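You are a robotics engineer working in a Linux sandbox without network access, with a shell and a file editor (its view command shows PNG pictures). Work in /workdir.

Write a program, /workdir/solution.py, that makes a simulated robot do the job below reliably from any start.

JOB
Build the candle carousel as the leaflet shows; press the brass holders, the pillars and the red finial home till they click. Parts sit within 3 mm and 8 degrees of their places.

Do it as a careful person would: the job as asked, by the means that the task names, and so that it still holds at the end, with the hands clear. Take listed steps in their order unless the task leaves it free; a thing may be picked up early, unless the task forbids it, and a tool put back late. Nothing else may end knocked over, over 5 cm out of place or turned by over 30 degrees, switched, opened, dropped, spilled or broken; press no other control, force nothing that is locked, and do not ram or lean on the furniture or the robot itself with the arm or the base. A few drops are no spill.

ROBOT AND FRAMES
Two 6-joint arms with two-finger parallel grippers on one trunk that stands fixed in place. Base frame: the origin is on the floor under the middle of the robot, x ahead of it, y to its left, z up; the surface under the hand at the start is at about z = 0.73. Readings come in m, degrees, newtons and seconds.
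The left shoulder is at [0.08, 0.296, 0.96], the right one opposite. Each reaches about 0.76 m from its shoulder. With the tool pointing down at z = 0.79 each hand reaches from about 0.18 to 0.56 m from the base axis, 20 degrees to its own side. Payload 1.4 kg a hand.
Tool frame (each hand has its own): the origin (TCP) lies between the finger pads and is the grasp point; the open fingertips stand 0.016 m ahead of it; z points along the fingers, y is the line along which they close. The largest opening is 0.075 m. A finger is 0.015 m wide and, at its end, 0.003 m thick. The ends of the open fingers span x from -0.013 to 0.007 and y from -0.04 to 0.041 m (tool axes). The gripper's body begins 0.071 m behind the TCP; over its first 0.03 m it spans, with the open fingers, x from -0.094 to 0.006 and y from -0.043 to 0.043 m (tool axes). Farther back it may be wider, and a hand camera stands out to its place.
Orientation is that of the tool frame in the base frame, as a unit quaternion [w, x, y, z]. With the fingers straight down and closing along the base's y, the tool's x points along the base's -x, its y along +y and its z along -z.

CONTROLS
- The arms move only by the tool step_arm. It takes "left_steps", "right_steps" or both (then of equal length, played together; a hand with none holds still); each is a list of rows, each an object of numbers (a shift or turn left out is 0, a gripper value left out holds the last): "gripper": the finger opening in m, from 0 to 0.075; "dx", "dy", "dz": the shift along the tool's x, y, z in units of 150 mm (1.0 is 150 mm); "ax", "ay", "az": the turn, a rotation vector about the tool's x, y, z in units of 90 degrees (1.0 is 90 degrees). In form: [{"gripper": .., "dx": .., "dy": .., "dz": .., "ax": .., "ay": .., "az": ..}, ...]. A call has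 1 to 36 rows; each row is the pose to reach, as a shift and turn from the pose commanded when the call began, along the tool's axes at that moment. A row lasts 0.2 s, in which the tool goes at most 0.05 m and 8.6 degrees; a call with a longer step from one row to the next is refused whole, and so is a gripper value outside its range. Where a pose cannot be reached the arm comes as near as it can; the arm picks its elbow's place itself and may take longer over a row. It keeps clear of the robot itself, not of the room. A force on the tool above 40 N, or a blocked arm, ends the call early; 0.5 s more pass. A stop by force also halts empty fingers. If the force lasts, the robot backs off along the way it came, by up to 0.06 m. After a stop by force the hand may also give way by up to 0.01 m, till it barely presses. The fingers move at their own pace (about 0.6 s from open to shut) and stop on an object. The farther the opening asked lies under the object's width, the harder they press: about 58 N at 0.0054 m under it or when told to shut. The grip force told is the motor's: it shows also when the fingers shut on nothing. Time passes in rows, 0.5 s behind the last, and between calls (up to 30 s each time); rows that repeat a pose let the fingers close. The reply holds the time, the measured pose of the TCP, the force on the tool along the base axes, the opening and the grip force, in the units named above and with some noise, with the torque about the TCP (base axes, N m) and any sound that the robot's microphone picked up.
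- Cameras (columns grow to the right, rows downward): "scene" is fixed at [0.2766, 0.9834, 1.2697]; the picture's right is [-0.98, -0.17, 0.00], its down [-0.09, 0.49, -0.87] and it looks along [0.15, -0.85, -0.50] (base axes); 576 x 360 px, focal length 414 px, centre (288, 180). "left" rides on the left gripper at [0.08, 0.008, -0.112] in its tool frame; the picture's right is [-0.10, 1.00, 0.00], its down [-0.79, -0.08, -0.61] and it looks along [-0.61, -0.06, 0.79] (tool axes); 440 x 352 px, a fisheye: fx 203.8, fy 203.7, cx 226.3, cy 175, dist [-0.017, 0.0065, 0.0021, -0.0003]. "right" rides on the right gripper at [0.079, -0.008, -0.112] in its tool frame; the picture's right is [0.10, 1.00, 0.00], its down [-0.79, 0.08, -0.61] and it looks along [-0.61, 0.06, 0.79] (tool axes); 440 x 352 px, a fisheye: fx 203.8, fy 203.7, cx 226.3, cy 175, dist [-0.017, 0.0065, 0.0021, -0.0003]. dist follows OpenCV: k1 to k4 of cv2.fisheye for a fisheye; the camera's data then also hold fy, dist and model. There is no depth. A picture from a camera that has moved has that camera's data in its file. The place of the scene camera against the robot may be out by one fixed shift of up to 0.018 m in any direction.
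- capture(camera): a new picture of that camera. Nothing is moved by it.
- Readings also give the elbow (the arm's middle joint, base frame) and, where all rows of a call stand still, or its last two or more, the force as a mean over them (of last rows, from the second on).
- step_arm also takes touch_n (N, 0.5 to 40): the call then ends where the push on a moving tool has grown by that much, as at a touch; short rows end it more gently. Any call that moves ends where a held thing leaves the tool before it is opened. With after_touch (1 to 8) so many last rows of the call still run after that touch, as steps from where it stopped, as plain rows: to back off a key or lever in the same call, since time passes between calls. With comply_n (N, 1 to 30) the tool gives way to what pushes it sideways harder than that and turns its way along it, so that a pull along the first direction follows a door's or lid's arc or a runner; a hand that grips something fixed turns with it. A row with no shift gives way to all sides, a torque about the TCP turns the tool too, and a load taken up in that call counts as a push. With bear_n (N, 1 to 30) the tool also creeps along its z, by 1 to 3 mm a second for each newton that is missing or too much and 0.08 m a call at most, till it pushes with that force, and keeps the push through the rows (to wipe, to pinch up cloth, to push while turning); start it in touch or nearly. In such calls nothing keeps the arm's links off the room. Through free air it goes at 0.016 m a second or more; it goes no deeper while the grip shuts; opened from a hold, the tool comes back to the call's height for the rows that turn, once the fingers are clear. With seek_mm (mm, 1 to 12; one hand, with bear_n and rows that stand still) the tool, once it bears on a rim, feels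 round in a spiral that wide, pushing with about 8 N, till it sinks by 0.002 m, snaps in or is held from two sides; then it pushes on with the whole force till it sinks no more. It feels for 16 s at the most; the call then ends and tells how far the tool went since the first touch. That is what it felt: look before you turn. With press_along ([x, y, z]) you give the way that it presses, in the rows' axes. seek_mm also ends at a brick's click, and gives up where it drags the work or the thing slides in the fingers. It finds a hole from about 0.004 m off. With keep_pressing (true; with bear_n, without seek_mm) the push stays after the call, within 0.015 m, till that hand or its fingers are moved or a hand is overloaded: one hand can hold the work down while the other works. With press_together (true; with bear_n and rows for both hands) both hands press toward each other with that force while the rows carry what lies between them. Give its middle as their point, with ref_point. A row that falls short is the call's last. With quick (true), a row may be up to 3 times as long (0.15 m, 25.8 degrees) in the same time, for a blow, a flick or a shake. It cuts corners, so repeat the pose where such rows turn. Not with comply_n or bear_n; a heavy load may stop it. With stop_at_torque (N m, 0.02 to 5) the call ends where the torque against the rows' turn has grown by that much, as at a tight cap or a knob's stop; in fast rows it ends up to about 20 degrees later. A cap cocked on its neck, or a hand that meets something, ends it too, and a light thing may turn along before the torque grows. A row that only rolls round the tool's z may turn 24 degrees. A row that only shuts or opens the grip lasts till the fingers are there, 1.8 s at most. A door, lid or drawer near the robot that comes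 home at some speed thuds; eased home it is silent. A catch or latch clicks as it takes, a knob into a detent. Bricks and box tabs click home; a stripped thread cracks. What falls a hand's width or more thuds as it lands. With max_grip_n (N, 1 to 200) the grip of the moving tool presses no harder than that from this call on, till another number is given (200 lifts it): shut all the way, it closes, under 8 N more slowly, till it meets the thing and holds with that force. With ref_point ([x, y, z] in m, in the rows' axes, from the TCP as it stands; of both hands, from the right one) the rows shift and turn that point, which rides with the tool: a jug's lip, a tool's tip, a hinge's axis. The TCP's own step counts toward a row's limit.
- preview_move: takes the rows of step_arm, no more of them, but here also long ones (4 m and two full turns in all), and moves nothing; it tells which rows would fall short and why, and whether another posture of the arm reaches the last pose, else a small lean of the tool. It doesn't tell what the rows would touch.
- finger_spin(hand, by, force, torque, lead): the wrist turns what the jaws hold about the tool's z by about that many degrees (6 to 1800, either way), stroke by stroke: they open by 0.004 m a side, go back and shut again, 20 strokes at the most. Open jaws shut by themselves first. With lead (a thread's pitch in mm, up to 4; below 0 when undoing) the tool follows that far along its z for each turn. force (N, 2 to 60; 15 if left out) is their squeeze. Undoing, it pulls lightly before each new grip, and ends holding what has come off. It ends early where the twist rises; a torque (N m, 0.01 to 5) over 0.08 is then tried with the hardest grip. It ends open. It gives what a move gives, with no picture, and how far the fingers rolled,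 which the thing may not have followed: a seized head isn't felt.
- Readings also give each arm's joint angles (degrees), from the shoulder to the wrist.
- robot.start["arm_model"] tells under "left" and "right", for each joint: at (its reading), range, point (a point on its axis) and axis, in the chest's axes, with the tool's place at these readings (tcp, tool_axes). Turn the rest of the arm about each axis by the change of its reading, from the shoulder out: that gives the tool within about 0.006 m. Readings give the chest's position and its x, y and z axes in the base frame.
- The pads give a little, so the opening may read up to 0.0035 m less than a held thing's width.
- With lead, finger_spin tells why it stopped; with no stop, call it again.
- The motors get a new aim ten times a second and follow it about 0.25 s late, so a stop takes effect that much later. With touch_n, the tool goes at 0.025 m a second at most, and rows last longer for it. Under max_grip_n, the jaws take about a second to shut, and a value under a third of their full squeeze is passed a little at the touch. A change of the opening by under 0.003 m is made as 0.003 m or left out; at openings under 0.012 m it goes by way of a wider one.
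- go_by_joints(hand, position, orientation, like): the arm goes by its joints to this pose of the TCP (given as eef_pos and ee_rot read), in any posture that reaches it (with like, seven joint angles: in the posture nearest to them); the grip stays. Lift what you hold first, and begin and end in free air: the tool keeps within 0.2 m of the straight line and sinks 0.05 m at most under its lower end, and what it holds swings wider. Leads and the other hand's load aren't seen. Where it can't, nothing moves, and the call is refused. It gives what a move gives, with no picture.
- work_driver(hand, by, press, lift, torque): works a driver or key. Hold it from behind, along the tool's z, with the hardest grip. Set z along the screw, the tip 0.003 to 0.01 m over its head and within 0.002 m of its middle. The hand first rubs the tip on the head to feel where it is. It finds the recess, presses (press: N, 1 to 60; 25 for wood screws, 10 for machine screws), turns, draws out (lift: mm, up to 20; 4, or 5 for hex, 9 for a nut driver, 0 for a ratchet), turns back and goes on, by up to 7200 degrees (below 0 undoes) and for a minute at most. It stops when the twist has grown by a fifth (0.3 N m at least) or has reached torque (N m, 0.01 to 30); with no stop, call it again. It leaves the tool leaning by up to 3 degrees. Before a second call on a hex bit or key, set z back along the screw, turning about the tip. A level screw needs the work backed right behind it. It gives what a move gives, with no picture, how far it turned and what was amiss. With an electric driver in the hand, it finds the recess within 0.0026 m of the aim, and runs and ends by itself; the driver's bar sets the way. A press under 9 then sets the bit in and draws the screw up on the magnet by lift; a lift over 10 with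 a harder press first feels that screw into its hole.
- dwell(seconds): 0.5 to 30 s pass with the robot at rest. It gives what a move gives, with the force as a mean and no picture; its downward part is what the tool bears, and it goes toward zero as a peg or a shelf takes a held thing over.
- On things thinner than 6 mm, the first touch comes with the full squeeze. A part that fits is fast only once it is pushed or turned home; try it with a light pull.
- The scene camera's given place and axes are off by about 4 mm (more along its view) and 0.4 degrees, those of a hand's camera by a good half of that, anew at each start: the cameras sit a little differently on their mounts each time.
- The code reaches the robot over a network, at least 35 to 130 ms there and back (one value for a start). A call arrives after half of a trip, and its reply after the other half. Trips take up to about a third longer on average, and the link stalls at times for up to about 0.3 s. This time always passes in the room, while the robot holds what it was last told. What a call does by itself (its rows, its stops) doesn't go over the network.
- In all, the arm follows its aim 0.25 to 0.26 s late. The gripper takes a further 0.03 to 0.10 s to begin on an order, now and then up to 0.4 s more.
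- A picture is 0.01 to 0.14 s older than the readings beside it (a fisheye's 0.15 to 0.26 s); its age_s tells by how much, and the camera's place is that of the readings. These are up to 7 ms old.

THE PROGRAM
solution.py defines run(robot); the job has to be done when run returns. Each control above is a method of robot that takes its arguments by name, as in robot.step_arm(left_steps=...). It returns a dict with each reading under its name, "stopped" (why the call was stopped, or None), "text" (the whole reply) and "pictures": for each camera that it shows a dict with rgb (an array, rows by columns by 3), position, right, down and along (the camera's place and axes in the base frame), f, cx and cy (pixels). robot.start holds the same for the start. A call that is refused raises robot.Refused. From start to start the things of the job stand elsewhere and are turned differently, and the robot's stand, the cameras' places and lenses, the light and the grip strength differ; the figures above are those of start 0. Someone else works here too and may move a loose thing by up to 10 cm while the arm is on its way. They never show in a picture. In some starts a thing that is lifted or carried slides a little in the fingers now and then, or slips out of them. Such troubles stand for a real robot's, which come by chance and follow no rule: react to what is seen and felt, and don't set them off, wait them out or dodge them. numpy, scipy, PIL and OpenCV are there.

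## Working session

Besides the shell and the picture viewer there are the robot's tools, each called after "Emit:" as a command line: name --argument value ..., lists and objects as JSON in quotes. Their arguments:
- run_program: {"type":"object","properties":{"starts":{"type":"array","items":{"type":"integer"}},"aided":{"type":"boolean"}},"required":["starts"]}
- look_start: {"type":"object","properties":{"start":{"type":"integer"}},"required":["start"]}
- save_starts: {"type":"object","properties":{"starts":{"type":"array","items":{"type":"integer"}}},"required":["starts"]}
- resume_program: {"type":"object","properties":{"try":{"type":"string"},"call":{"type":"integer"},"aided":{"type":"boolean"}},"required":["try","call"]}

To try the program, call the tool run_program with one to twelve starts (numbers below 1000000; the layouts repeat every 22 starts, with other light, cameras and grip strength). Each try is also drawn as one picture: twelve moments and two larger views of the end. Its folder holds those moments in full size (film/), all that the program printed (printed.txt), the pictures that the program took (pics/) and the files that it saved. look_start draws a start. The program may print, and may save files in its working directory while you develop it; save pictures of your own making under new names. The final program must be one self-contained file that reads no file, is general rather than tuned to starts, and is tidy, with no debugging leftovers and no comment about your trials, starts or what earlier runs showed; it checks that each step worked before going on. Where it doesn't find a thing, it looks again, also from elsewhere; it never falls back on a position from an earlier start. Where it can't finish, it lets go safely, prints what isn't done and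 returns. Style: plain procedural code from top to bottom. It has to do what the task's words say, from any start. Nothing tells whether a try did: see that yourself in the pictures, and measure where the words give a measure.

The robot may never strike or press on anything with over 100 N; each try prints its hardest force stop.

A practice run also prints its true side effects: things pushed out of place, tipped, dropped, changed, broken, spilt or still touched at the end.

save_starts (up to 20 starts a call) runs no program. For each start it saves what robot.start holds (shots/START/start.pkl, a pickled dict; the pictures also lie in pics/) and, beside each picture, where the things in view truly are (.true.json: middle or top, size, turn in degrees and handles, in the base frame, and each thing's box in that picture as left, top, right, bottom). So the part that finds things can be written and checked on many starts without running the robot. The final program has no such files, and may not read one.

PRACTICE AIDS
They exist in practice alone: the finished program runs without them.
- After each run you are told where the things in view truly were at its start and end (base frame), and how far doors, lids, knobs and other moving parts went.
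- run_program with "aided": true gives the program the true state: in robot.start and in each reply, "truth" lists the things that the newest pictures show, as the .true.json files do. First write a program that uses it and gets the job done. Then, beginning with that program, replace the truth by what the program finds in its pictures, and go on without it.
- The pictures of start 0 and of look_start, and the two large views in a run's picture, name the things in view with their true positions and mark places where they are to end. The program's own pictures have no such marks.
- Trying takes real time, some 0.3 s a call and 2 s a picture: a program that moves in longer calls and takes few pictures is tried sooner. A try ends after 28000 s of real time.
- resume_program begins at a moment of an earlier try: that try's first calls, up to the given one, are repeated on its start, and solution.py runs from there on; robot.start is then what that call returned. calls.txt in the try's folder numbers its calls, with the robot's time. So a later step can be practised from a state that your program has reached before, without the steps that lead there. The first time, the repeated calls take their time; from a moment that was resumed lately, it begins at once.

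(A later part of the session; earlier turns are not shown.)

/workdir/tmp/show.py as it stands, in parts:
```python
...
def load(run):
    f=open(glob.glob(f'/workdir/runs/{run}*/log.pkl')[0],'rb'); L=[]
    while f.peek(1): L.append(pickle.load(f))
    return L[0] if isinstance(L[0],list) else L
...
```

```bash
cd /workdir; cat exp/e10.py; cat > tmp/a28.py <<'E'
import pickle,numpy as np
np.set_printoptions(precision=2,suppress=True,linewidth=200)
o=pickle.load(open('runs/028_start6/out.pkl','rb'))
print(len(o))
import collections
g=collections.defaultdict(list)
for t,p,A,s,last,d0,d1 in o: g[(t,p,A)].append((s,last,d0,d1))
for k in sorted(g):
    d1=np.array([x[3] for x in g[k]]); s=np.array([x[0] for x in g[k]]); last=np.array([x[1] for x in g[k]])
    print(k,len(d1),'mean',d1.mean(0),'sd',d1.std(0), 'rms',np.sqrt((d1**2).mean(0)))
for k in sorted(g):
    print(k)
    for s,last,d0,d1 in g[k]: print('   ',s,last,d0,d1)
E
python tmp/a28.py
```

```text
def grav(h,q):
    F=chain(h,q); t=np.zeros(6)
    for m,p,n in ((1.4,(F[1][:3,3]+F[2][:3,3])/2,2),(1.0,(F[2][:3,3]+F[3][:3,3])/2,3),(.45,F[4][:3,3],4),(1.0,apply(F[6],(-.035,0,-.11)),6)):
        t[:n]+=m*9.81*jacobian(h,q,p)[2,:n]
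    return t
def run(robot):
    NOW['file']=open('trace.txt','w'); wake(robot); find_kit(robot,'left'); h='left'; a=ARM[h]; out=[]
    for P,tilt in (((.36,.25,.86),0),((.58,.2,.86),40)):
        print(go(robot,h,pointing(P,-15,tilt)))
        g=grav(h,a['q']); L=rad([.42,.6+.12*abs(g[1]),1.05,1.3,1.2,.9]); sag=rad([0,.035*g[1],.025*g[2],.25*g[3],0,0]); home=a['q'].copy()
        for pat in ([1,-1],[1,1,-1,-1]):
            for A in np.arange(1,3.6,.25) if len(pat)==2 else np.arange(.8,2.5,.15):
                for s in (1,-1):
                    for last in (1,-1):
                        q0=a['q']; tgt=home+rad(.4)*(s if last==1 else s)*last
                        Q=[tgt+sag+s*pat[i%len(pat)]*A*L*[1,1,-1,1,1,1] for i in range(8)]+[tgt+sag]
                        command(robot,h,np.array(Q)); out.append((tilt,len(pat),A,s,last,D(q0-tgt),D(a['q']-tgt)))
    pickle.dump(out,open('out.pkl','wb'))
184
(0, 2, np.float64(1.0)) 4 mean [ 0.05 -0.07  0.02  0.12  0.09  0.12] sd [0.23 0.39 0.26 0.35 0.36 0.24] rms [0.24 0.39 0.26 0.37 0.37 0.26]
(0, 2, np.float64(1.25)) 4 mean [ 0.05 -0.12  0.07  0.15  0.02 -0.01] sd [0.15 0.38 0.21 0.32 0.34 0.07] rms [0.16 0.4  0.22 0.35 0.34 0.07]
(0, 2, np.float64(1.5)) 4 mean [ 0.03 -0.1  -0.    0.03  0.03  0.04] sd [0.12 0.33 0.07 0.32 0.22 0.04] rms [0.12 0.35 0.07 0.33 0.22 0.06]
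(0, 2, np.float64(1.75)) 4 mean [ 0.09  0.04 -0.09  0.15  0.12  0.04] sd [0.15 0.33 0.22 0.34 0.1  0.05] rms [0.18 0.33 0.24 0.37 0.15 0.06]
(0, 2, np.float64(2.0)) 4 mean [-0.01 -0.14  0.11 -0.02  0.01 -0.04] sd [0.03 0.24 0.09 0.13 0.02 0.17] rms [0.03 0.28 0.14 0.14 0.02 0.17]
(0, 2, np.float64(2.25)) 4 mean [ 0.09 -0.15  0.15 -0.03  0.09  0.01] sd [0.06 0.17 0.51 0.38 0.11 0.23] rms [0.11 0.23 0.53 0.38 0.14 0.23]
(0, 2, np.float64(2.5)) 4 mean [ 0.08 -0.14  0.07  0.12  0.13  0.07] sd [0.02 0.65 0.75 0.31 0.31 0.28] rms [0.08 0.66 0.75 0.33 0.33 0.28]
(0, 2, np.float64(2.75)) 4 mean [ 0.03 -0.17  0.42 -0.19  0.11 -0.04] sd [0.13 0.59 0.65 0.39 0.27 0.38] rms [0.14 0.61 0.77 0.43 0.29 0.39]
(0, 2, np.float64(3.0)) 4 mean [ 0.26 -0.06 -0.01  0.17  0.09  0.14] sd [0.18 0.56 0.54 0.45 0.37 0.51] rms [0.32 0.56 0.54 0.48 0.38 0.53]
(0, 2, np.float64(3.25)) 4 mean [ 0.17  0.02 -0.15  0.22  0.09  0.03] sd [0.1  0.99 0.97 0.58 0.44 0.36] rms [0.2  0.99 0.98 0.62 0.45 0.37]
(0, 2, np.float64(3.5)) 4 mean [ 0.15 -0.16  0.09  0.09  0.18  0.07] sd [0.22 1.12 0.93 0.5  0.5  0.34] rms [0.26 1.13 0.94 0.51 0.53 0.34]
(0, 4, np.float64(0.8)) 4 mean [ 0.14 -0.13  0.22  0.27  0.25  0.07] sd [0.12 0.32 0.16 0.25 0.26 0.07] rms [0.18 0.35 0.27 0.37 0.36 0.1 ]
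(0, 4, np.float64(0.9500000000000001)) 4 mean [ 0.17 -0.27  0.32  0.07  0.    0.07] sd [0.15 0.22 0.09 0.18 0.19 0.11] rms [0.23 0.35 0.34 0.19 0.19 0.13]
(0, 4, np.float64(1.1)) 4 mean [ 0.03 -0.25  0.09  0.25 -0.03  0.01] sd [0.12 0.09 0.12 0.08 0.05 0.15] rms [0.13 0.27 0.15 0.26 0.06 0.15]
(0, 4, np.float64(1.25)) 4 mean [ 0.13 -0.38  0.34  0.03  0.03  0.19] sd [0.07 0.12 0.16 0.09 0.07 0.25] rms [0.15 0.4  0.38 0.09 0.08 0.31]
(0, 4, np.float64(1.4000000000000001)) 4 mean [ 0.04 -0.25  0.2   0.11  0.04  0.08] sd [0.09 0.29 0.4  0.19 0.12 0.19] rms [0.1  0.38 0.45 0.22 0.13 0.2 ]
(0, 4, np.float64(1.5500000000000003)) 4 mean [ 0.06 -0.27  0.21  0.06  0.08  0.13] sd [0.09 0.54 0.49 0.18 0.27 0.34] rms [0.11 0.6  0.53 0.19 0.28 0.36]
(0, 4, np.float64(1.7000000000000002)) 4 mean [ 0.02 -0.34 -0.07  0.35  0.05 -0.02] sd [0.13 0.52 0.39 0.27 0.29 0.38] rms [0.13 0.63 0.4  0.45 0.3  0.38]
(0, 4, np.float64(1.8500000000000003)) 4 mean [ 0.13 -0.33  0.13  0.12 -0.    0.11] sd [0.08 1.29 0.84 0.29 0.48 0.5 ] rms [0.16 1.33 0.85 0.31 0.48 0.51]
(0, 4, np.float64(2.0)) 4 mean [ 0.08 -0.17  0.06  0.19  0.07  0.07] sd [0.21 1.18 0.66 0.42 0.56 0.57] rms [0.22 1.19 0.66 0.46 0.56 0.58]
(0, 4, np.float64(2.1500000000000004)) 4 mean [ 0.06 -0.38  0.12  0.22  0.09  0.05] sd [0.27 1.54 0.79 0.41 0.66 0.71] rms [0.27 1.59 0.8  0.47 0.66 0.71]
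(0, 4, np.float64(2.3000000000000003)) 4 mean [ 0.18 -0.21  0.11  0.24  0.04  0.13] sd [0.27 1.82 1.24 0.8  0.69 0.7 ] rms [0.32 1.84 1.24 0.83 0.69 0.71]
(0, 4, np.float64(2.45)) 4 mean [ 0.04 -0.4   0.29  0.21  0.08  0.02] sd [0.25 1.51 0.95 0.88 0.82 0.65] rms [0.25 1.56 0.99 0.9  0.82 0.65]
(40, 2, np.float64(1.0)) 4 mean [ 0.17 -0.06  0.53 -0.32  0.07  0.08] sd [0.23 0.39 0.36 0.33 0.33 0.21] rms [0.29 0.4  0.65 0.46 0.34 0.22]
(40, 2, np.float64(1.25)) 4 mean [ 0.16 -0.07 -0.19 -0.18  0.13  0.16] sd [0.2  0.39 0.59 0.48 0.34 0.15] rms [0.26 0.39 0.62 0.51 0.37 0.23]
(40, 2, np.float64(1.5)) 4 mean [-0.02 -0.21  0.44 -0.4  -0.04 -0.04] sd [0.07 0.32 0.33 0.36 0.13 0.06] rms [0.07 0.38 0.55 0.54 0.14 0.07]
(40, 2, np.float64(1.75)) 4 mean [ 0.25 -0.09 -0.29  0.03  0.13  0.06] sd [0.09 0.32 0.13 0.3  0.12 0.08] rms [0.26 0.34 0.32 0.3  0.17 0.11]
(40, 2, np.float64(2.0)) 4 mean [ 0.13 -0.45  0.48 -0.16  0.11 -0.03] sd [0.14 0.14 0.12 0.22 0.03 0.03] rms [0.19 0.47 0.5  0.27 0.11 0.04]
(40, 2, np.float64(2.25)) 4 mean [ 0.27 -0.23  0.67 -0.4   0.22  0.15] sd [0.11 0.63 0.77 0.31 0.12 0.1 ] rms [0.29 0.68 1.02 0.5  0.25 0.18]
(40, 2, np.float64(2.5)) 4 mean [ 0.    0.02 -0.08 -0.07  0.09 -0.08] sd [0.26 0.62 1.26 0.52 0.31 0.32] rms [0.26 0.62 1.26 0.53 0.32 0.33]
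(40, 2, np.float64(2.75)) 4 mean [ 0.12 -0.29  0.36 -0.29  0.13 -0.01] sd [0.22 0.41 0.38 0.34 0.38 0.42] rms [0.25 0.51 0.53 0.44 0.4  0.42]
(40, 2, np.float64(3.0)) 4 mean [ 0.4  -0.33 -0.13 -0.03  0.35  0.3 ] sd [0.13 0.87 1.67 0.87 0.39 0.43] rms [0.42 0.93 1.68 0.87 0.53 0.53]
(40, 2, np.float64(3.25)) 4 mean [ 0.22 -0.49  0.67 -0.49  0.2   0.01] sd [0.36 0.85 0.93 0.47 0.43 0.44] rms [0.42 0.99 1.14 0.68 0.47 0.44]
(40, 2, np.float64(3.5)) 4 mean [ 0.28 -0.88  1.11 -0.5   0.29  0.14] sd [0.31 1.09 0.89 0.66 0.65 0.67] rms [0.42 1.4  1.42 0.83 0.72 0.69]
(40, 4, np.float64(0.8)) 4 mean [ 0.12 -0.19  0.58 -0.25  0.21  0.1 ] sd [0.26 0.36 0.35 0.17 0.36 0.21] rms [0.29 0.41 0.68 0.3  0.41 0.23]
(40, 4, np.float64(0.9500000000000001)) 4 mean [ 0.05 -0.39  0.63 -0.32  0.03  0.  ] sd [0.12 0.28 0.19 0.24 0.18 0.07] rms [0.13 0.48 0.66 0.4  0.18 0.07]
(40, 4, np.float64(1.1)) 4 mean [ 0.06 -0.32  0.32 -0.21  0.04  0.06] sd [0.03 0.16 0.37 0.1  0.04 0.2 ] rms [0.07 0.36 0.49 0.23 0.06 0.21]
(40, 4, np.float64(1.25)) 4 mean [ 0.05 -0.38  0.67 -0.41  0.08  0.  ] sd [0.04 0.22 0.57 0.19 0.12 0.21] rms [0.07 0.44 0.88 0.45 0.14 0.21]
(40, 4, np.float64(1.4000000000000001)) 4 mean [ 0.13 -0.11  0.22 -0.22  0.13  0.14] sd [0.11 0.6  0.62 0.24 0.11 0.11] rms [0.17 0.61 0.66 0.33 0.17 0.18]
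(40, 4, np.float64(1.5500000000000003)) 4 mean [ 0.12 -0.48  0.88 -0.38  0.06  0.04] sd [0.07 0.52 0.61 0.45 0.29 0.35] rms [0.14 0.7  1.07 0.59 0.3  0.36]
(40, 4, np.float64(1.7000000000000002)) 4 mean [-0.13 -0.7   0.74 -0.31 -0.09 -0.16] sd [0.07 1.15 1.04 0.65 0.33 0.41] rms [0.15 1.34 1.27 0.72 0.34 0.44]
(40, 4, np.float64(1.8500000000000003)) 4 mean [-0.04 -0.56  1.25 -0.82 -0.03 -0.11] sd [0.15 1.17 0.59 0.56 0.55 0.58] rms [0.15 1.3  1.38 1.   0.55 0.59]
(40, 4, np.float64(2.0)) 4 mean [-0.05 -0.32  0.09 -0.09 -0.07 -0.15] sd [0.13 1.75 0.84 0.64 0.5  0.57] rms [0.14 1.78 0.85 0.65 0.5  0.59]
(40, 4, np.float64(2.1500000000000004)) 4 mean [-0.09 -0.45  0.56 -0.3   0.03 -0.11] sd [0.17 1.54 0.87 0.96 0.71 0.57] rms [0.19 1.6  1.04 1.   0.71 0.58]
(40, 4, np.float64(2.3000000000000003)) 4 mean [-0.08 -1.17  1.58 -0.63 -0.12 -0.1 ] sd [0.31 2.26 1.17 1.02 0.7  0.75] rms [0.33 2.54 1.96 1.2  0.71 0.75]
(40, 4, np.float64(2.45)) 4 mean [-0.   -0.66  1.15 -0.69 -0.04  0.02] sd [0.42 2.29 1.34 1.31 0.85 0.73] rms [0.42 2.38 1.77 1.48 0.85 0.73]
(0, 2, np.float64(1.0))
    1 1 [-0.4 -0.4 -0.4 -0.4 -0.4 -0.4] [-0.25 -0.46 -0.38 -0.29 -0.28 -0.01]
    1 -1 [0.55 0.34 0.42 0.51 0.52 0.79] [0.27 0.32 0.26 0.47 0.45 0.39]
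    -1 1 [0.27 0.32 0.26 0.47 0.45 0.39] [0.27 0.32 0.25 0.46 0.45 0.29]
    -1 -1 [-0.53 -0.48 -0.55 -0.34 -0.35 -0.51] [-0.1  -0.46 -0.02 -0.15 -0.26 -0.2 ]
(0, 2, np.float64(1.25))
    1 1 [-0.1  -0.46 -0.02 -0.15 -0.26 -0.2 ] [-0.1  -0.48  0.3  -0.18 -0.25 -0.03]
    1 -1 [0.7  0.32 1.1  0.62 0.55 0.77] [0.22 0.27 0.12 0.47 0.4  0.1 ]
    -1 1 [0.22 0.27 0.12 0.47 0.4  0.1 ] [ 0.17  0.26  0.11  0.47  0.31 -0.02]
    -1 -1 [-0.63 -0.54 -0.69 -0.33 -0.49 -0.82] [-0.1  -0.52 -0.26 -0.16 -0.37 -0.1 ]
(0, 2, np.float64(1.5))
    1 1 [-0.1  -0.52 -0.26 -0.16 -0.37 -0.1 ] [-0.08 -0.5  -0.11 -0.11 -0.26  0.08]
    1 -1 [0.72 0.3  0.69 0.69 0.54 0.88] [0.18 0.23 0.02 0.39 0.25 0.08]
    -1 1 [0.18 0.23 0.02 0.39 0.25 0.08] [ 0.11  0.23  0.09  0.28  0.23 -0.  ]
    -1 -1 [-0.69 -0.57 -0.71 -0.52 -0.57 -0.8 ] [-0.09 -0.35 -0.01 -0.43 -0.1   0.01]
(0, 2, np.float64(1.75))
    1 1 [-0.09 -0.35 -0.01 -0.43 -0.1   0.01] [-0.11 -0.18  0.12 -0.3   0.03 -0.04]
    1 -1 [0.69 0.62 0.92 0.5  0.83 0.76] [0.27 0.47 0.09 0.48 0.24 0.01]
    -1 1 [0.27 0.47 0.09 0.48 0.24 0.01] [ 0.21  0.21 -0.44  0.47  0.19  0.1 ]
    -1 -1 [-0.59 -0.59 -1.24 -0.33 -0.61 -0.7 ] [-0.01 -0.36 -0.12 -0.04  0.03  0.06]
(0, 2, np.float64(2.0))
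    1 1 [-0.01 -0.36 -0.12 -0.04  0.03  0.06] [ 0.01 -0.19  0.01 -0.06  0.    0.01]
    1 -1 [0.81 0.61 0.81 0.74 0.8  0.81] [-0.04  0.09  0.21  0.11 -0.01 -0.19]
    -1 1 [-0.04  0.09  0.21  0.11 -0.01 -0.19] [-0.04  0.05  0.03  0.09  0.03 -0.19]
    -1 -1 [-0.84 -0.75 -0.77 -0.71 -0.77 -0.99] [ 0.02 -0.52  0.18 -0.22 -0.    0.22]
(0, 2, np.float64(2.25))
    1 1 [ 0.02 -0.52  0.18 -0.22 -0.    0.22] [-0.01 -0.39  0.81 -0.59  0.01 -0.1 ]
    1 -1 [0.79 0.41 1.61 0.21 0.81 0.7 ] [ 0.12 -0.14  0.32  0.01 -0.04 -0.32]
    -1 1 [ 0.12 -0.14  0.32  0.01 -0.04 -0.32] [ 0.16  0.1  -0.6   0.48  0.15  0.18]
    -1 -1 [-0.64 -0.7  -1.4  -0.32 -0.65 -0.62] [ 0.09 -0.16  0.08 -0.02  0.23  0.27]
(0, 2, np.float64(2.5))
    1 1 [ 0.09 -0.16  0.08 -0.02  0.23  0.27] [ 0.1  -0.69  0.49 -0.   -0.05 -0.  ]
    1 -1 [0.9  0.11 1.29 0.8  0.75 0.8 ] [ 0.08 -0.87  1.09 -0.32 -0.27 -0.34]
    -1 1 [ 0.08 -0.87  1.09 -0.32 -0.27 -0.34] [ 0.1   0.61 -0.48  0.3   0.44  0.41]
    -1 -1 [-0.7  -0.19 -1.28 -0.5  -0.36 -0.39] [ 0.04  0.4  -0.8   0.5   0.41  0.2 ]
(0, 2, np.float64(2.75))
    1 1 [ 0.04  0.4  -0.8   0.5   0.41  0.2 ] [-0.2  -0.49  0.61 -0.4  -0.15 -0.62]
    1 -1 [0.6  0.31 1.41 0.4  0.65 0.18] [ 0.12 -0.96  1.4  -0.73 -0.17 -0.15]
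    -1 1 [ 0.12 -0.96  1.4  -0.73 -0.17 -0.15] [ 0.12  0.41 -0.12  0.19  0.33  0.21]
    -1 -1 [-0.68 -0.39 -0.92 -0.61 -0.47 -0.59] [ 0.1   0.38 -0.22  0.18  0.43  0.39]
(0, 2, np.float64(3.0))
    1 1 [ 0.1   0.38 -0.22  0.18  0.43  0.39] [-0.   -0.77  0.71 -0.39 -0.29 -0.42]
    1 -1 [0.8  0.03 1.51 0.41 0.51 0.38] [ 0.26 -0.44  0.24 -0.1  -0.27 -0.32]
    -1 1 [ 0.26 -0.44  0.24 -0.1  -0.27 -0.32] [ 0.5   0.42 -0.29  0.39  0.5   0.71]
    -1 -1 [-0.3  -0.38 -1.09 -0.41 -0.3  -0.09] [ 0.3   0.54 -0.72  0.78  0.42  0.59]
(0, 2, np.float64(3.25))
    1 1 [ 0.3   0.54 -0.72  0.78  0.42  0.59] [ 0.13 -0.79  0.48 -0.18 -0.31 -0.42]
    1 -1 [0.93 0.01 1.28 0.62 0.49 0.38] [ 0.3  -1.13  1.11 -0.49 -0.38 -0.23]
    -1 1 [ 0.3  -1.13  1.11 -0.49 -0.38 -0.23] [ 0.23  0.96 -1.18  0.97  0.53  0.42]
    -1 -1 [-0.57  0.16 -1.98  0.17 -0.27 -0.38] [ 0.03  1.04 -1.    0.58  0.53  0.37]
(0, 2, np.float64(3.5))
    1 1 [ 0.03  1.04 -1.    0.58  0.53  0.37] [ 0.2  -1.36  1.19 -0.44 -0.36 -0.33]
    1 -1 [ 1.   -0.56  1.99  0.36  0.44  0.47] [ 0.3  -1.18  0.83 -0.39 -0.28 -0.13]
    -1 1 [ 0.3  -1.18  0.83 -0.39 -0.28 -0.13] [-0.21  0.73 -0.81  0.68  0.63  0.17]
    -1 -1 [-1.01 -0.07 -1.61 -0.12 -0.17 -0.63] [ 0.32  1.16 -0.86  0.5   0.74  0.56]
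(0, 4, np.float64(0.8))
    1 1 [ 0.32  1.16 -0.86  0.5   0.74  0.56] [ 0.31  0.31 -0.02  0.45  0.47  0.17]
    1 -1 [1.11 1.11 0.78 1.25 1.27 0.97] [ 0.11 -0.12  0.38  0.42  0.4  -0.  ]
    -1 1 [ 0.11 -0.12  0.38  0.42  0.4  -0.  ] [ 0.15 -0.11  0.36  0.37  0.31  0.01]
    -1 -1 [-0.65 -0.91 -0.44 -0.43 -0.49 -0.79] [-0.02 -0.6   0.15 -0.16 -0.19  0.1 ]
(0, 4, np.float64(0.9500000000000001))
    1 1 [-0.02 -0.6   0.15 -0.16 -0.19  0.1 ] [-0.   -0.37  0.19 -0.08 -0.16  0.11]
    1 -1 [0.8  0.43 0.99 0.72 0.64 0.91] [ 0.4  -0.04  0.41  0.3   0.3   0.19]
    -1 1 [ 0.4  -0.04  0.41  0.3   0.3   0.19] [ 0.2  -0.09  0.41  0.2   0.03 -0.11]
    -1 -1 [-0.6  -0.89 -0.39 -0.6  -0.77 -0.91] [ 0.08 -0.58  0.28 -0.12 -0.15  0.09]
(0, 4, np.float64(1.1))
    1 1 [ 0.08 -0.58  0.28 -0.12 -0.15  0.09] [ 0.07 -0.37  0.09  0.19  0.03  0.15]
    1 -1 [0.87 0.43 0.89 0.99 0.83 0.95] [ 0.09 -0.2   0.29  0.23 -0.   -0.22]
    -1 1 [ 0.09 -0.2   0.29  0.23 -0.   -0.22] [ 0.15 -0.14  0.    0.38 -0.07  0.11]
    -1 -1 [-0.65 -0.94 -0.8  -0.42 -0.87 -0.69] [-0.18 -0.29 -0.02  0.21 -0.1  -0.02]
(0, 4, np.float64(1.25))
    1 1 [-0.18 -0.29 -0.02  0.21 -0.1  -0.02] [ 0.01 -0.3   0.29  0.09  0.01 -0.1 ]
    1 -1 [0.81 0.5  1.09 0.89 0.81 0.7 ] [ 0.19 -0.57  0.62 -0.11 -0.07 -0.02]
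    -1 1 [ 0.19 -0.57  0.62 -0.11 -0.07 -0.02] [ 0.16 -0.25  0.23  0.12  0.08  0.39]
    -1 -1 [-0.64 -1.05 -0.57 -0.68 -0.72 -0.41] [ 0.18 -0.39  0.23  0.02  0.13  0.47]
(0, 4, np.float64(1.4000000000000001))
    1 1 [ 0.18 -0.39  0.23  0.02  0.13  0.47] [ 0.17 -0.65  0.73 -0.04 -0.08 -0.02]
    1 -1 [0.97 0.15 1.53 0.76 0.72 0.78] [ 0.07 -0.37  0.42 -0.1  -0.06 -0.13]
    -1 1 [ 0.07 -0.37  0.42 -0.1  -0.06 -0.13] [-0.   -0.01 -0.03  0.29  0.2   0.38]
    -1 -1 [-0.8  -0.81 -0.83 -0.51 -0.6  -0.42] [-0.08  0.05 -0.3   0.32  0.11  0.08]
(0, 4, np.float64(1.5500000000000003))
    1 1 [-0.08  0.05 -0.3   0.32  0.11  0.08] [-0.08 -0.69  0.58 -0.11 -0.06 -0.3 ]
    1 -1 [0.72 0.11 1.38 0.69 0.74 0.5 ] [ 0.09 -0.91  0.8  -0.09 -0.28 -0.12]
    -1 1 [ 0.09 -0.91  0.8  -0.09 -0.28 -0.12] [ 0.16  0.34 -0.16  0.11  0.25  0.5 ]
    -1 -1 [-0.64 -0.46 -0.96 -0.69 -0.55 -0.3 ] [ 0.08  0.17 -0.38  0.33  0.42  0.42]
(0, 4, np.float64(1.7000000000000002))
    1 1 [ 0.08  0.17 -0.38  0.33  0.42  0.42] [ 0.09 -0.87  0.1   0.2  -0.29 -0.44]
    1 -1 [ 0.89 -0.07  0.9   1.    0.51  0.36] [ 0.1  -0.81  0.38 -0.   -0.18 -0.33]
    -1 1 [ 0.1  -0.81  0.38 -0.   -0.18 -0.33] [-0.19  0.38 -0.7   0.71  0.24  0.18]
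    -1 -1 [-0.99 -0.42 -1.5  -0.09 -0.56 -0.62] [ 0.1  -0.08 -0.07  0.5   0.42  0.49]
(0, 4, np.float64(1.8500000000000003))
    1 1 [ 0.1  -0.08 -0.07  0.5   0.42  0.49] [ 0.02 -1.89  1.13 -0.09 -0.57 -0.52]
    1 -1 [ 0.82 -1.09  1.93  0.71  0.23  0.28] [ 0.09 -1.27  0.8  -0.21 -0.38 -0.22]
    -1 1 [ 0.09 -1.27  0.8  -0.21 -0.38 -0.22] [ 0.23  1.24 -0.81  0.28  0.43  0.48]
    -1 -1 [-0.57  0.44 -1.61 -0.52 -0.37 -0.32] [ 0.2   0.61 -0.58  0.51  0.52  0.7 ]
(0, 4, np.float64(2.0))
    1 1 [ 0.2   0.61 -0.58  0.51  0.52  0.7 ] [-0.27 -1.17  0.67 -0.32 -0.57 -0.65]
    1 -1 [ 0.53 -0.37  1.47  0.48  0.23  0.15] [ 0.13 -1.46  0.7  -0.12 -0.4  -0.31]
    -1 1 [ 0.13 -1.46  0.7  -0.12 -0.4  -0.31] [ 0.27  0.6  -0.24  0.68  0.63  0.56]
    -1 -1 [-0.53 -0.2  -1.04 -0.12 -0.17 -0.24] [ 0.2   1.34 -0.87  0.51  0.62  0.7 ]
(0, 4, np.float64(2.1500000000000004))
    1 1 [ 0.2   1.34 -0.87  0.51  0.62  0.7 ] [-0.29 -2.3   1.1  -0.18 -0.67 -0.72]
    1 -1 [ 0.51 -1.5   1.9   0.62  0.13  0.08] [-0.11 -1.49  0.69 -0.21 -0.46 -0.59]
    -1 1 [-0.11 -1.49  0.69 -0.21 -0.46 -0.59] [ 0.28  0.95 -0.62  0.68  0.72  0.78]
    -1 -1 [-0.52  0.15 -1.42 -0.12 -0.08 -0.02] [ 0.35  1.31 -0.68  0.58  0.76  0.74]
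(0, 4, np.float64(2.3000000000000003))
    1 1 [ 0.35  1.31 -0.68  0.58  0.76  0.74] [-0.16 -2.09  1.58 -0.71 -0.67 -0.65]
    1 -1 [ 0.64 -1.29  2.38  0.09  0.13  0.15] [ 0.08 -1.97  1.1  -0.4  -0.61 -0.46]
    -1 1 [ 0.08 -1.97  1.1  -0.4  -0.61 -0.46] [ 0.57  1.72 -1.24  1.06  0.73  0.98]
    -1 -1 [-0.23  0.92 -2.04  0.26 -0.07  0.18] [ 0.21  1.51 -0.99  0.99  0.73  0.67]
(0, 4, np.float64(2.45))
    1 1 [ 0.21  1.51 -0.99  0.99  0.73  0.67] [-0.25 -2.01  1.31 -0.6  -0.69 -0.7 ]
    1 -1 [ 0.55 -1.21  2.11  0.2   0.11  0.1 ] [-0.15 -1.79  1.16 -0.73 -0.78 -0.54]
    -1 1 [-0.15 -1.79  1.16 -0.73 -0.78 -0.54] [ 0.27  1.18 -0.65  0.98  0.91  0.56]
    -1 -1 [-0.53  0.38 -1.45  0.18  0.11 -0.24] [ 0.31  1.03 -0.68  1.18  0.9   0.77]
(40, 2, np.float64(1.0))
    1 1 [-0.4 -0.4 -0.4 -0.4 -0.4 -0.4] [-0.05 -0.43 -0.06 -0.45 -0.29 -0.14]
    1 -1 [0.75 0.37 0.74 0.35 0.51 0.66] [ 0.45  0.33  0.7  -0.02  0.41  0.31]
    -1 1 [ 0.45  0.33  0.7  -0.02  0.41  0.31] [ 0.35  0.34  0.6  -0.    0.39  0.28]
    -1 -1 [-0.45 -0.46 -0.2  -0.8  -0.41 -0.52] [-0.08 -0.47  0.91 -0.79 -0.24 -0.11]
(40, 2, np.float64(1.25))
    1 1 [-0.08 -0.47  0.91 -0.79 -0.24 -0.11] [ 0.06 -0.48  0.84 -0.78 -0.19  0.03]
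    1 -1 [0.86 0.32 1.64 0.02 0.61 0.83] [ 0.46  0.29 -0.52  0.3   0.49  0.41]
    -1 1 [ 0.46  0.29 -0.52  0.3   0.49  0.41] [ 0.23  0.33 -0.51  0.28  0.46  0.17]
    -1 -1 [-0.57 -0.47 -1.31 -0.52 -0.34 -0.63] [-0.09 -0.45 -0.58 -0.5  -0.22  0.03]
(40, 2, np.float64(1.5))
    1 1 [-0.09 -0.45 -0.58 -0.5  -0.22  0.03] [-0.1  -0.51 -0.13 -0.52 -0.22 -0.01]
    1 -1 [0.7  0.29 0.67 0.28 0.58 0.79] [ 0.07  0.17  0.68 -0.12  0.08 -0.01]
    -1 1 [ 0.07  0.17  0.68 -0.12  0.08 -0.01] [-0.08  0.05  0.52 -0.03  0.1  -0.13]
    -1 -1 [-0.88 -0.75 -0.28 -0.83 -0.7  -0.93] [ 0.   -0.55  0.69 -0.93 -0.11  0.01]
(40, 2, np.float64(1.75))
    1 1 [ 0.   -0.55  0.69 -0.93 -0.11  0.01] [ 0.09 -0.19 -0.18 -0.4  -0.02 -0.01]
    1 -1 [0.89 0.61 0.62 0.4  0.78 0.79] [ 0.32  0.27 -0.22  0.29  0.27  0.08]
    -1 1 [ 0.32  0.27 -0.22  0.29  0.27  0.08] [ 0.26  0.13 -0.26  0.33  0.21 -0.01]
    -1 -1 [-0.54 -0.67 -1.06 -0.47 -0.59 -0.81] [ 0.31 -0.58 -0.51 -0.1   0.05  0.19]
(40, 2, np.float64(2.0))
    1 1 [ 0.31 -0.58 -0.51 -0.1   0.05  0.19] [ 0.21 -0.47  0.69 -0.31  0.08 -0.05]
    1 -1 [1.01 0.33 1.49 0.49 0.88 0.75] [ 0.28 -0.3   0.38  0.18  0.1   0.01]
    -1 1 [ 0.28 -0.3   0.38  0.18  0.1   0.01] [ 0.11 -0.34  0.43 -0.1   0.15  0.  ]
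    -1 -1 [-0.69 -1.14 -0.37 -0.9  -0.65 -0.8 ] [-0.09 -0.67  0.43 -0.4   0.09 -0.07]
(40, 2, np.float64(2.25))
    1 1 [-0.09 -0.67  0.43 -0.4   0.09 -0.07] [ 0.3  -0.66  1.34 -0.48  0.06  0.01]
    1 -1 [1.1  0.14 2.14 0.32 0.86 0.81] [ 0.38 -0.03  0.54  0.01  0.27  0.2 ]
    -1 1 [ 0.38 -0.03  0.54  0.01  0.27  0.2 ] [ 0.3  -0.95  1.32 -0.29  0.38  0.27]
    -1 -1 [-0.5  -1.75  0.52 -1.09 -0.42 -0.53] [ 0.09  0.7  -0.55 -0.84  0.17  0.12]
(40, 2, np.float64(2.5))
    1 1 [ 0.09  0.7  -0.55 -0.84  0.17  0.12] [ 0.29 -0.69  1.07 -0.5   0.05 -0.1 ]
    1 -1 [1.09 0.11 1.87 0.3  0.85 0.7 ] [-0.37  0.29 -0.92  0.5  -0.36 -0.58]
    -1 1 [-0.37  0.29 -0.92  0.5  -0.36 -0.58] [-0.12  0.9  -1.7   0.39  0.17  0.07]
    -1 -1 [-0.92  0.1  -2.5  -0.41 -0.63 -0.73] [ 0.2  -0.4   1.21 -0.68  0.5   0.28]
(40, 2, np.float64(2.75))
    1 1 [ 0.2  -0.4   1.21 -0.68  0.5   0.28] [-0.02 -0.6   0.52 -0.48 -0.22 -0.42]
    1 -1 [0.78 0.2  1.32 0.32 0.58 0.38] [-0.01 -0.78  0.5  -0.19 -0.22 -0.39]
    -1 1 [-0.01 -0.78  0.5  -0.19 -0.22 -0.39] [ 0.51  0.21  0.72 -0.69  0.68  0.58]
    -1 -1 [-0.29 -0.59 -0.08 -1.49 -0.12 -0.22] [ 0.02  0.01 -0.28  0.21  0.28  0.18]
(40, 2, np.float64(3.0))
    1 1 [ 0.02  0.01 -0.28  0.21  0.28  0.18] [ 0.25 -0.72 -1.09 -0.08 -0.2  -0.3 ]
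    1 -1 [ 1.05  0.08 -0.29  0.72  0.6   0.5 ] [ 0.59 -1.43  1.68 -0.74  0.18  0.09]
    -1 1 [ 0.59 -1.43  1.68 -0.74  0.18  0.09] [ 0.31 -0.11  1.27 -0.72  0.66  0.61]
    -1 -1 [-0.49 -0.91  0.47 -1.52 -0.14 -0.19] [ 0.44  0.94 -2.37  1.41  0.77  0.8 ]
(40, 2, np.float64(3.25))
    1 1 [ 0.44  0.94 -2.37  1.41  0.77  0.8 ] [ 0.   -1.77  2.2  -1.2  -0.41 -0.53]
    1 -1 [ 0.8  -0.97  3.   -0.4   0.39  0.27] [ 0.65 -0.75  0.21 -0.6   0.18 -0.09]
    -1 1 [ 0.65 -0.75  0.21 -0.6   0.18 -0.09] [-0.25  0.1   0.52 -0.18  0.26 -0.01]
    -1 -1 [-1.05 -0.7  -0.28 -0.98 -0.54 -0.81] [ 0.46  0.45 -0.26  0.02  0.79  0.69]
(40, 2, np.float64(3.5))
    1 1 [ 0.46  0.45 -0.26  0.02  0.79  0.69] [-0.04 -1.69  1.81 -1.19 -0.41 -0.57]
    1 -1 [ 0.76 -0.89  2.61 -0.39  0.39  0.23] [ 0.24 -2.22  2.11 -1.08 -0.29 -0.42]
    -1 1 [ 0.24 -2.22  2.11 -1.08 -0.29 -0.42] [ 0.13  0.27 -0.08  0.4   0.77  0.5 ]
    -1 -1 [-0.67 -0.53 -0.88 -0.4  -0.03 -0.3 ] [ 0.79  0.13  0.58 -0.14  1.1   1.07]
(40, 4, np.float64(0.8))
    1 1 [ 0.79  0.13  0.58 -0.14  1.1   1.07] [ 0.56 -0.19  0.93 -0.27  0.7   0.4 ]
    1 -1 [1.36 0.61 1.73 0.53 1.5  1.2 ] [-0.    0.18  0.68 -0.1   0.19  0.09]
    -1 1 [-0.    0.18  0.68 -0.1   0.19  0.09] [ 0.08  0.02  0.7  -0.11  0.26  0.08]
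    -1 -1 [-0.72 -0.78 -0.1  -0.91 -0.54 -0.72] [-0.14 -0.77 -0.   -0.51 -0.31 -0.19]
(40, 4, np.float64(0.9500000000000001))
    1 1 [-0.14 -0.77 -0.   -0.51 -0.31 -0.19] [-0.01 -0.77  0.41 -0.49 -0.1   0.  ]
    1 -1 [0.79 0.03 1.21 0.31 0.7  0.8 ] [ 0.17 -0.01  0.72 -0.07  0.21  0.1 ]
    -1 1 [ 0.17 -0.01  0.72 -0.07  0.21  0.1 ] [ 0.16 -0.28  0.9  -0.09  0.2  -0.  ]
    -1 -1 [-0.64 -1.08  0.1  -0.89 -0.6  -0.8 ] [-0.11 -0.52  0.47 -0.62 -0.2  -0.09]
(40, 4, np.float64(1.1))
    1 1 [-0.11 -0.52  0.47 -0.62 -0.2  -0.09] [ 0.05 -0.08 -0.21 -0.3  -0.    0.18]
    1 -1 [0.85 0.72 0.59 0.5  0.8  0.98] [ 0.09 -0.28  0.8  -0.12  0.09 -0.23]
    -1 1 [ 0.09 -0.28  0.8  -0.12  0.09 -0.23] [ 0.   -0.48  0.51 -0.11 -0.01 -0.03]
    -1 -1 [-0.8  -1.28 -0.29 -0.91 -0.81 -0.83] [ 0.08 -0.44  0.19 -0.32  0.07  0.29]
(40, 4, np.float64(1.25))
    1 1 [ 0.08 -0.44  0.19 -0.32  0.07  0.29] [ 0.05 -0.75  1.55 -0.59  0.   -0.1 ]
    1 -1 [0.85 0.05 2.35 0.21 0.8  0.7 ] [ 0.1  -0.23  0.73 -0.48  0.08 -0.29]
    -1 1 [ 0.1  -0.23  0.73 -0.48  0.08 -0.29] [-0.01 -0.22 -0.01 -0.09  0.27  0.2 ]
    -1 -1 [-0.81 -1.02 -0.81 -0.89 -0.53 -0.6 ] [ 0.08 -0.31  0.43 -0.47 -0.04  0.21]
(40, 4, np.float64(1.4000000000000001))
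    1 1 [ 0.08 -0.31  0.43 -0.47 -0.04  0.21] [ 0.26 -0.87  0.81 -0.18 -0.03  0.11]
    1 -1 [ 1.06 -0.07  1.61  0.62  0.77  0.91] [ 0.21 -0.52  0.86 -0.62  0.16 -0.01]
    -1 1 [ 0.21 -0.52  0.86 -0.62  0.16 -0.01] [ 0.07  0.6  -0.33 -0.11  0.29  0.28]
    -1 -1 [-0.73 -0.2  -1.13 -0.91 -0.51 -0.52] [-0.03  0.34 -0.48  0.02  0.09  0.19]
(40, 4, np.float64(1.5500000000000003))
    1 1 [-0.03  0.34 -0.48  0.02  0.09  0.19] [ 0.06 -1.09  0.93 -0.38 -0.31 -0.38]
    1 -1 [ 0.86 -0.29  1.73  0.42  0.49  0.42] [ 0.11 -0.79  1.42 -1.   -0.13 -0.22]
    -1 1 [ 0.11 -0.79  1.42 -1.   -0.13 -0.22] [ 0.24  0.28 -0.14  0.27  0.41  0.49]
    -1 -1 [-0.56 -0.52 -0.94 -0.53 -0.39 -0.31] [ 0.05 -0.33  1.3  -0.4   0.28  0.26]
(40, 4, np.float64(1.7000000000000002))
    1 1 [ 0.05 -0.33  1.3  -0.4   0.28  0.26] [-0.17 -1.86  1.82 -1.   -0.5  -0.5 ]
    1 -1 [ 0.63 -1.06  2.62 -0.2   0.3   0.3 ] [-0.04 -1.59  1.28 -0.9  -0.31 -0.6 ]
    -1 1 [-0.04 -1.59  1.28 -0.9  -0.31 -0.6 ] [-0.22  1.04 -0.95  0.41  0.16  0.08]
    -1 -1 [-1.02  0.24 -1.75 -0.39 -0.64 -0.72] [-0.1  -0.38  0.78  0.27  0.31  0.4 ]
(40, 4, np.float64(1.8500000000000003))
    1 1 [-0.1  -0.38  0.78  0.27  0.31  0.4 ] [-0.03 -1.96  1.62 -0.89 -0.42 -0.68]
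    1 -1 [ 0.77 -1.16  2.42 -0.09  0.38  0.12] [-0.28 -1.41  2.   -1.7  -0.72 -0.7 ]
    -1 1 [-0.28 -1.41  2.   -1.7  -0.72 -0.7 ] [ 0.1   0.24  0.9  -0.21  0.51  0.41]
    -1 -1 [-0.7  -0.56  0.1  -1.01 -0.29 -0.39] [ 0.05  0.91  0.49 -0.5   0.52  0.52]
(40, 4, np.float64(2.0))
    1 1 [ 0.05  0.91  0.49 -0.5   0.52  0.52] [-0.24 -2.25  1.44 -1.09 -0.62 -0.72]
    1 -1 [ 0.56 -1.45  2.24 -0.29  0.18  0.08] [-0.07 -1.88  0.17 -0.22 -0.51 -0.73]
    -1 1 [-0.07 -1.88  0.17 -0.22 -0.51 -0.73] [ 0.02  1.4  -0.6   0.51  0.47  0.43]
    -1 -1 [-0.78  0.6  -1.4  -0.29 -0.33 -0.37] [ 0.1   1.45 -0.65  0.43  0.4   0.41]
(40, 4, np.float64(2.1500000000000004))
    1 1 [ 0.1   1.45 -0.65  0.43  0.4   0.41] [-0.29 -1.85  0.85 -1.07 -0.74 -0.72]
    1 -1 [ 0.51 -1.05  1.65 -0.27  0.06  0.08] [-0.14 -2.09  1.4  -1.3  -0.61 -0.59]
    -1 1 [-0.14 -2.09  1.4  -1.3  -0.61 -0.59] [-0.09  1.4  -0.9   1.09  0.68  0.2 ]
    -1 -1 [-0.89  0.6  -1.7   0.29 -0.12 -0.6 ] [0.17 0.75 0.89 0.09 0.78 0.68]
(40, 4, np.float64(2.3000000000000003))
    1 1 [0.17 0.75 0.89 0.09 0.78 0.68] [-0.27 -2.88  1.92 -1.19 -0.73 -0.78]
    1 -1 [ 0.53 -2.08  2.72 -0.39  0.07  0.02] [-0.49 -3.91  3.3  -1.98 -0.91 -0.91]
    -1 1 [-0.49 -3.91  3.3  -1.98 -0.91 -0.91] [0.13 1.28 0.21 0.6  0.51 0.59]
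    -1 -1 [-0.67  0.48 -0.59 -0.2  -0.29 -0.21] [0.3  0.82 0.87 0.07 0.65 0.7 ]
(40, 4, np.float64(2.45))
    1 1 [0.3  0.82 0.87 0.07 0.65 0.7 ] [-0.09 -2.59  2.24 -2.07 -0.64 -0.59]
    1 -1 [ 0.71 -1.79  3.04 -1.27  0.16  0.21] [-0.6  -3.27  2.62 -1.81 -1.12 -0.8 ]
    -1 1 [-0.6  -3.27  2.62 -1.81 -1.12 -0.8 ] [ 0.11  1.77 -0.67  1.09  0.79  0.7 ]
    -1 -1 [-0.69  0.97 -1.47  0.29 -0.01 -0.1 ] [0.57 1.45 0.42 0.01 0.8  0.79]
```

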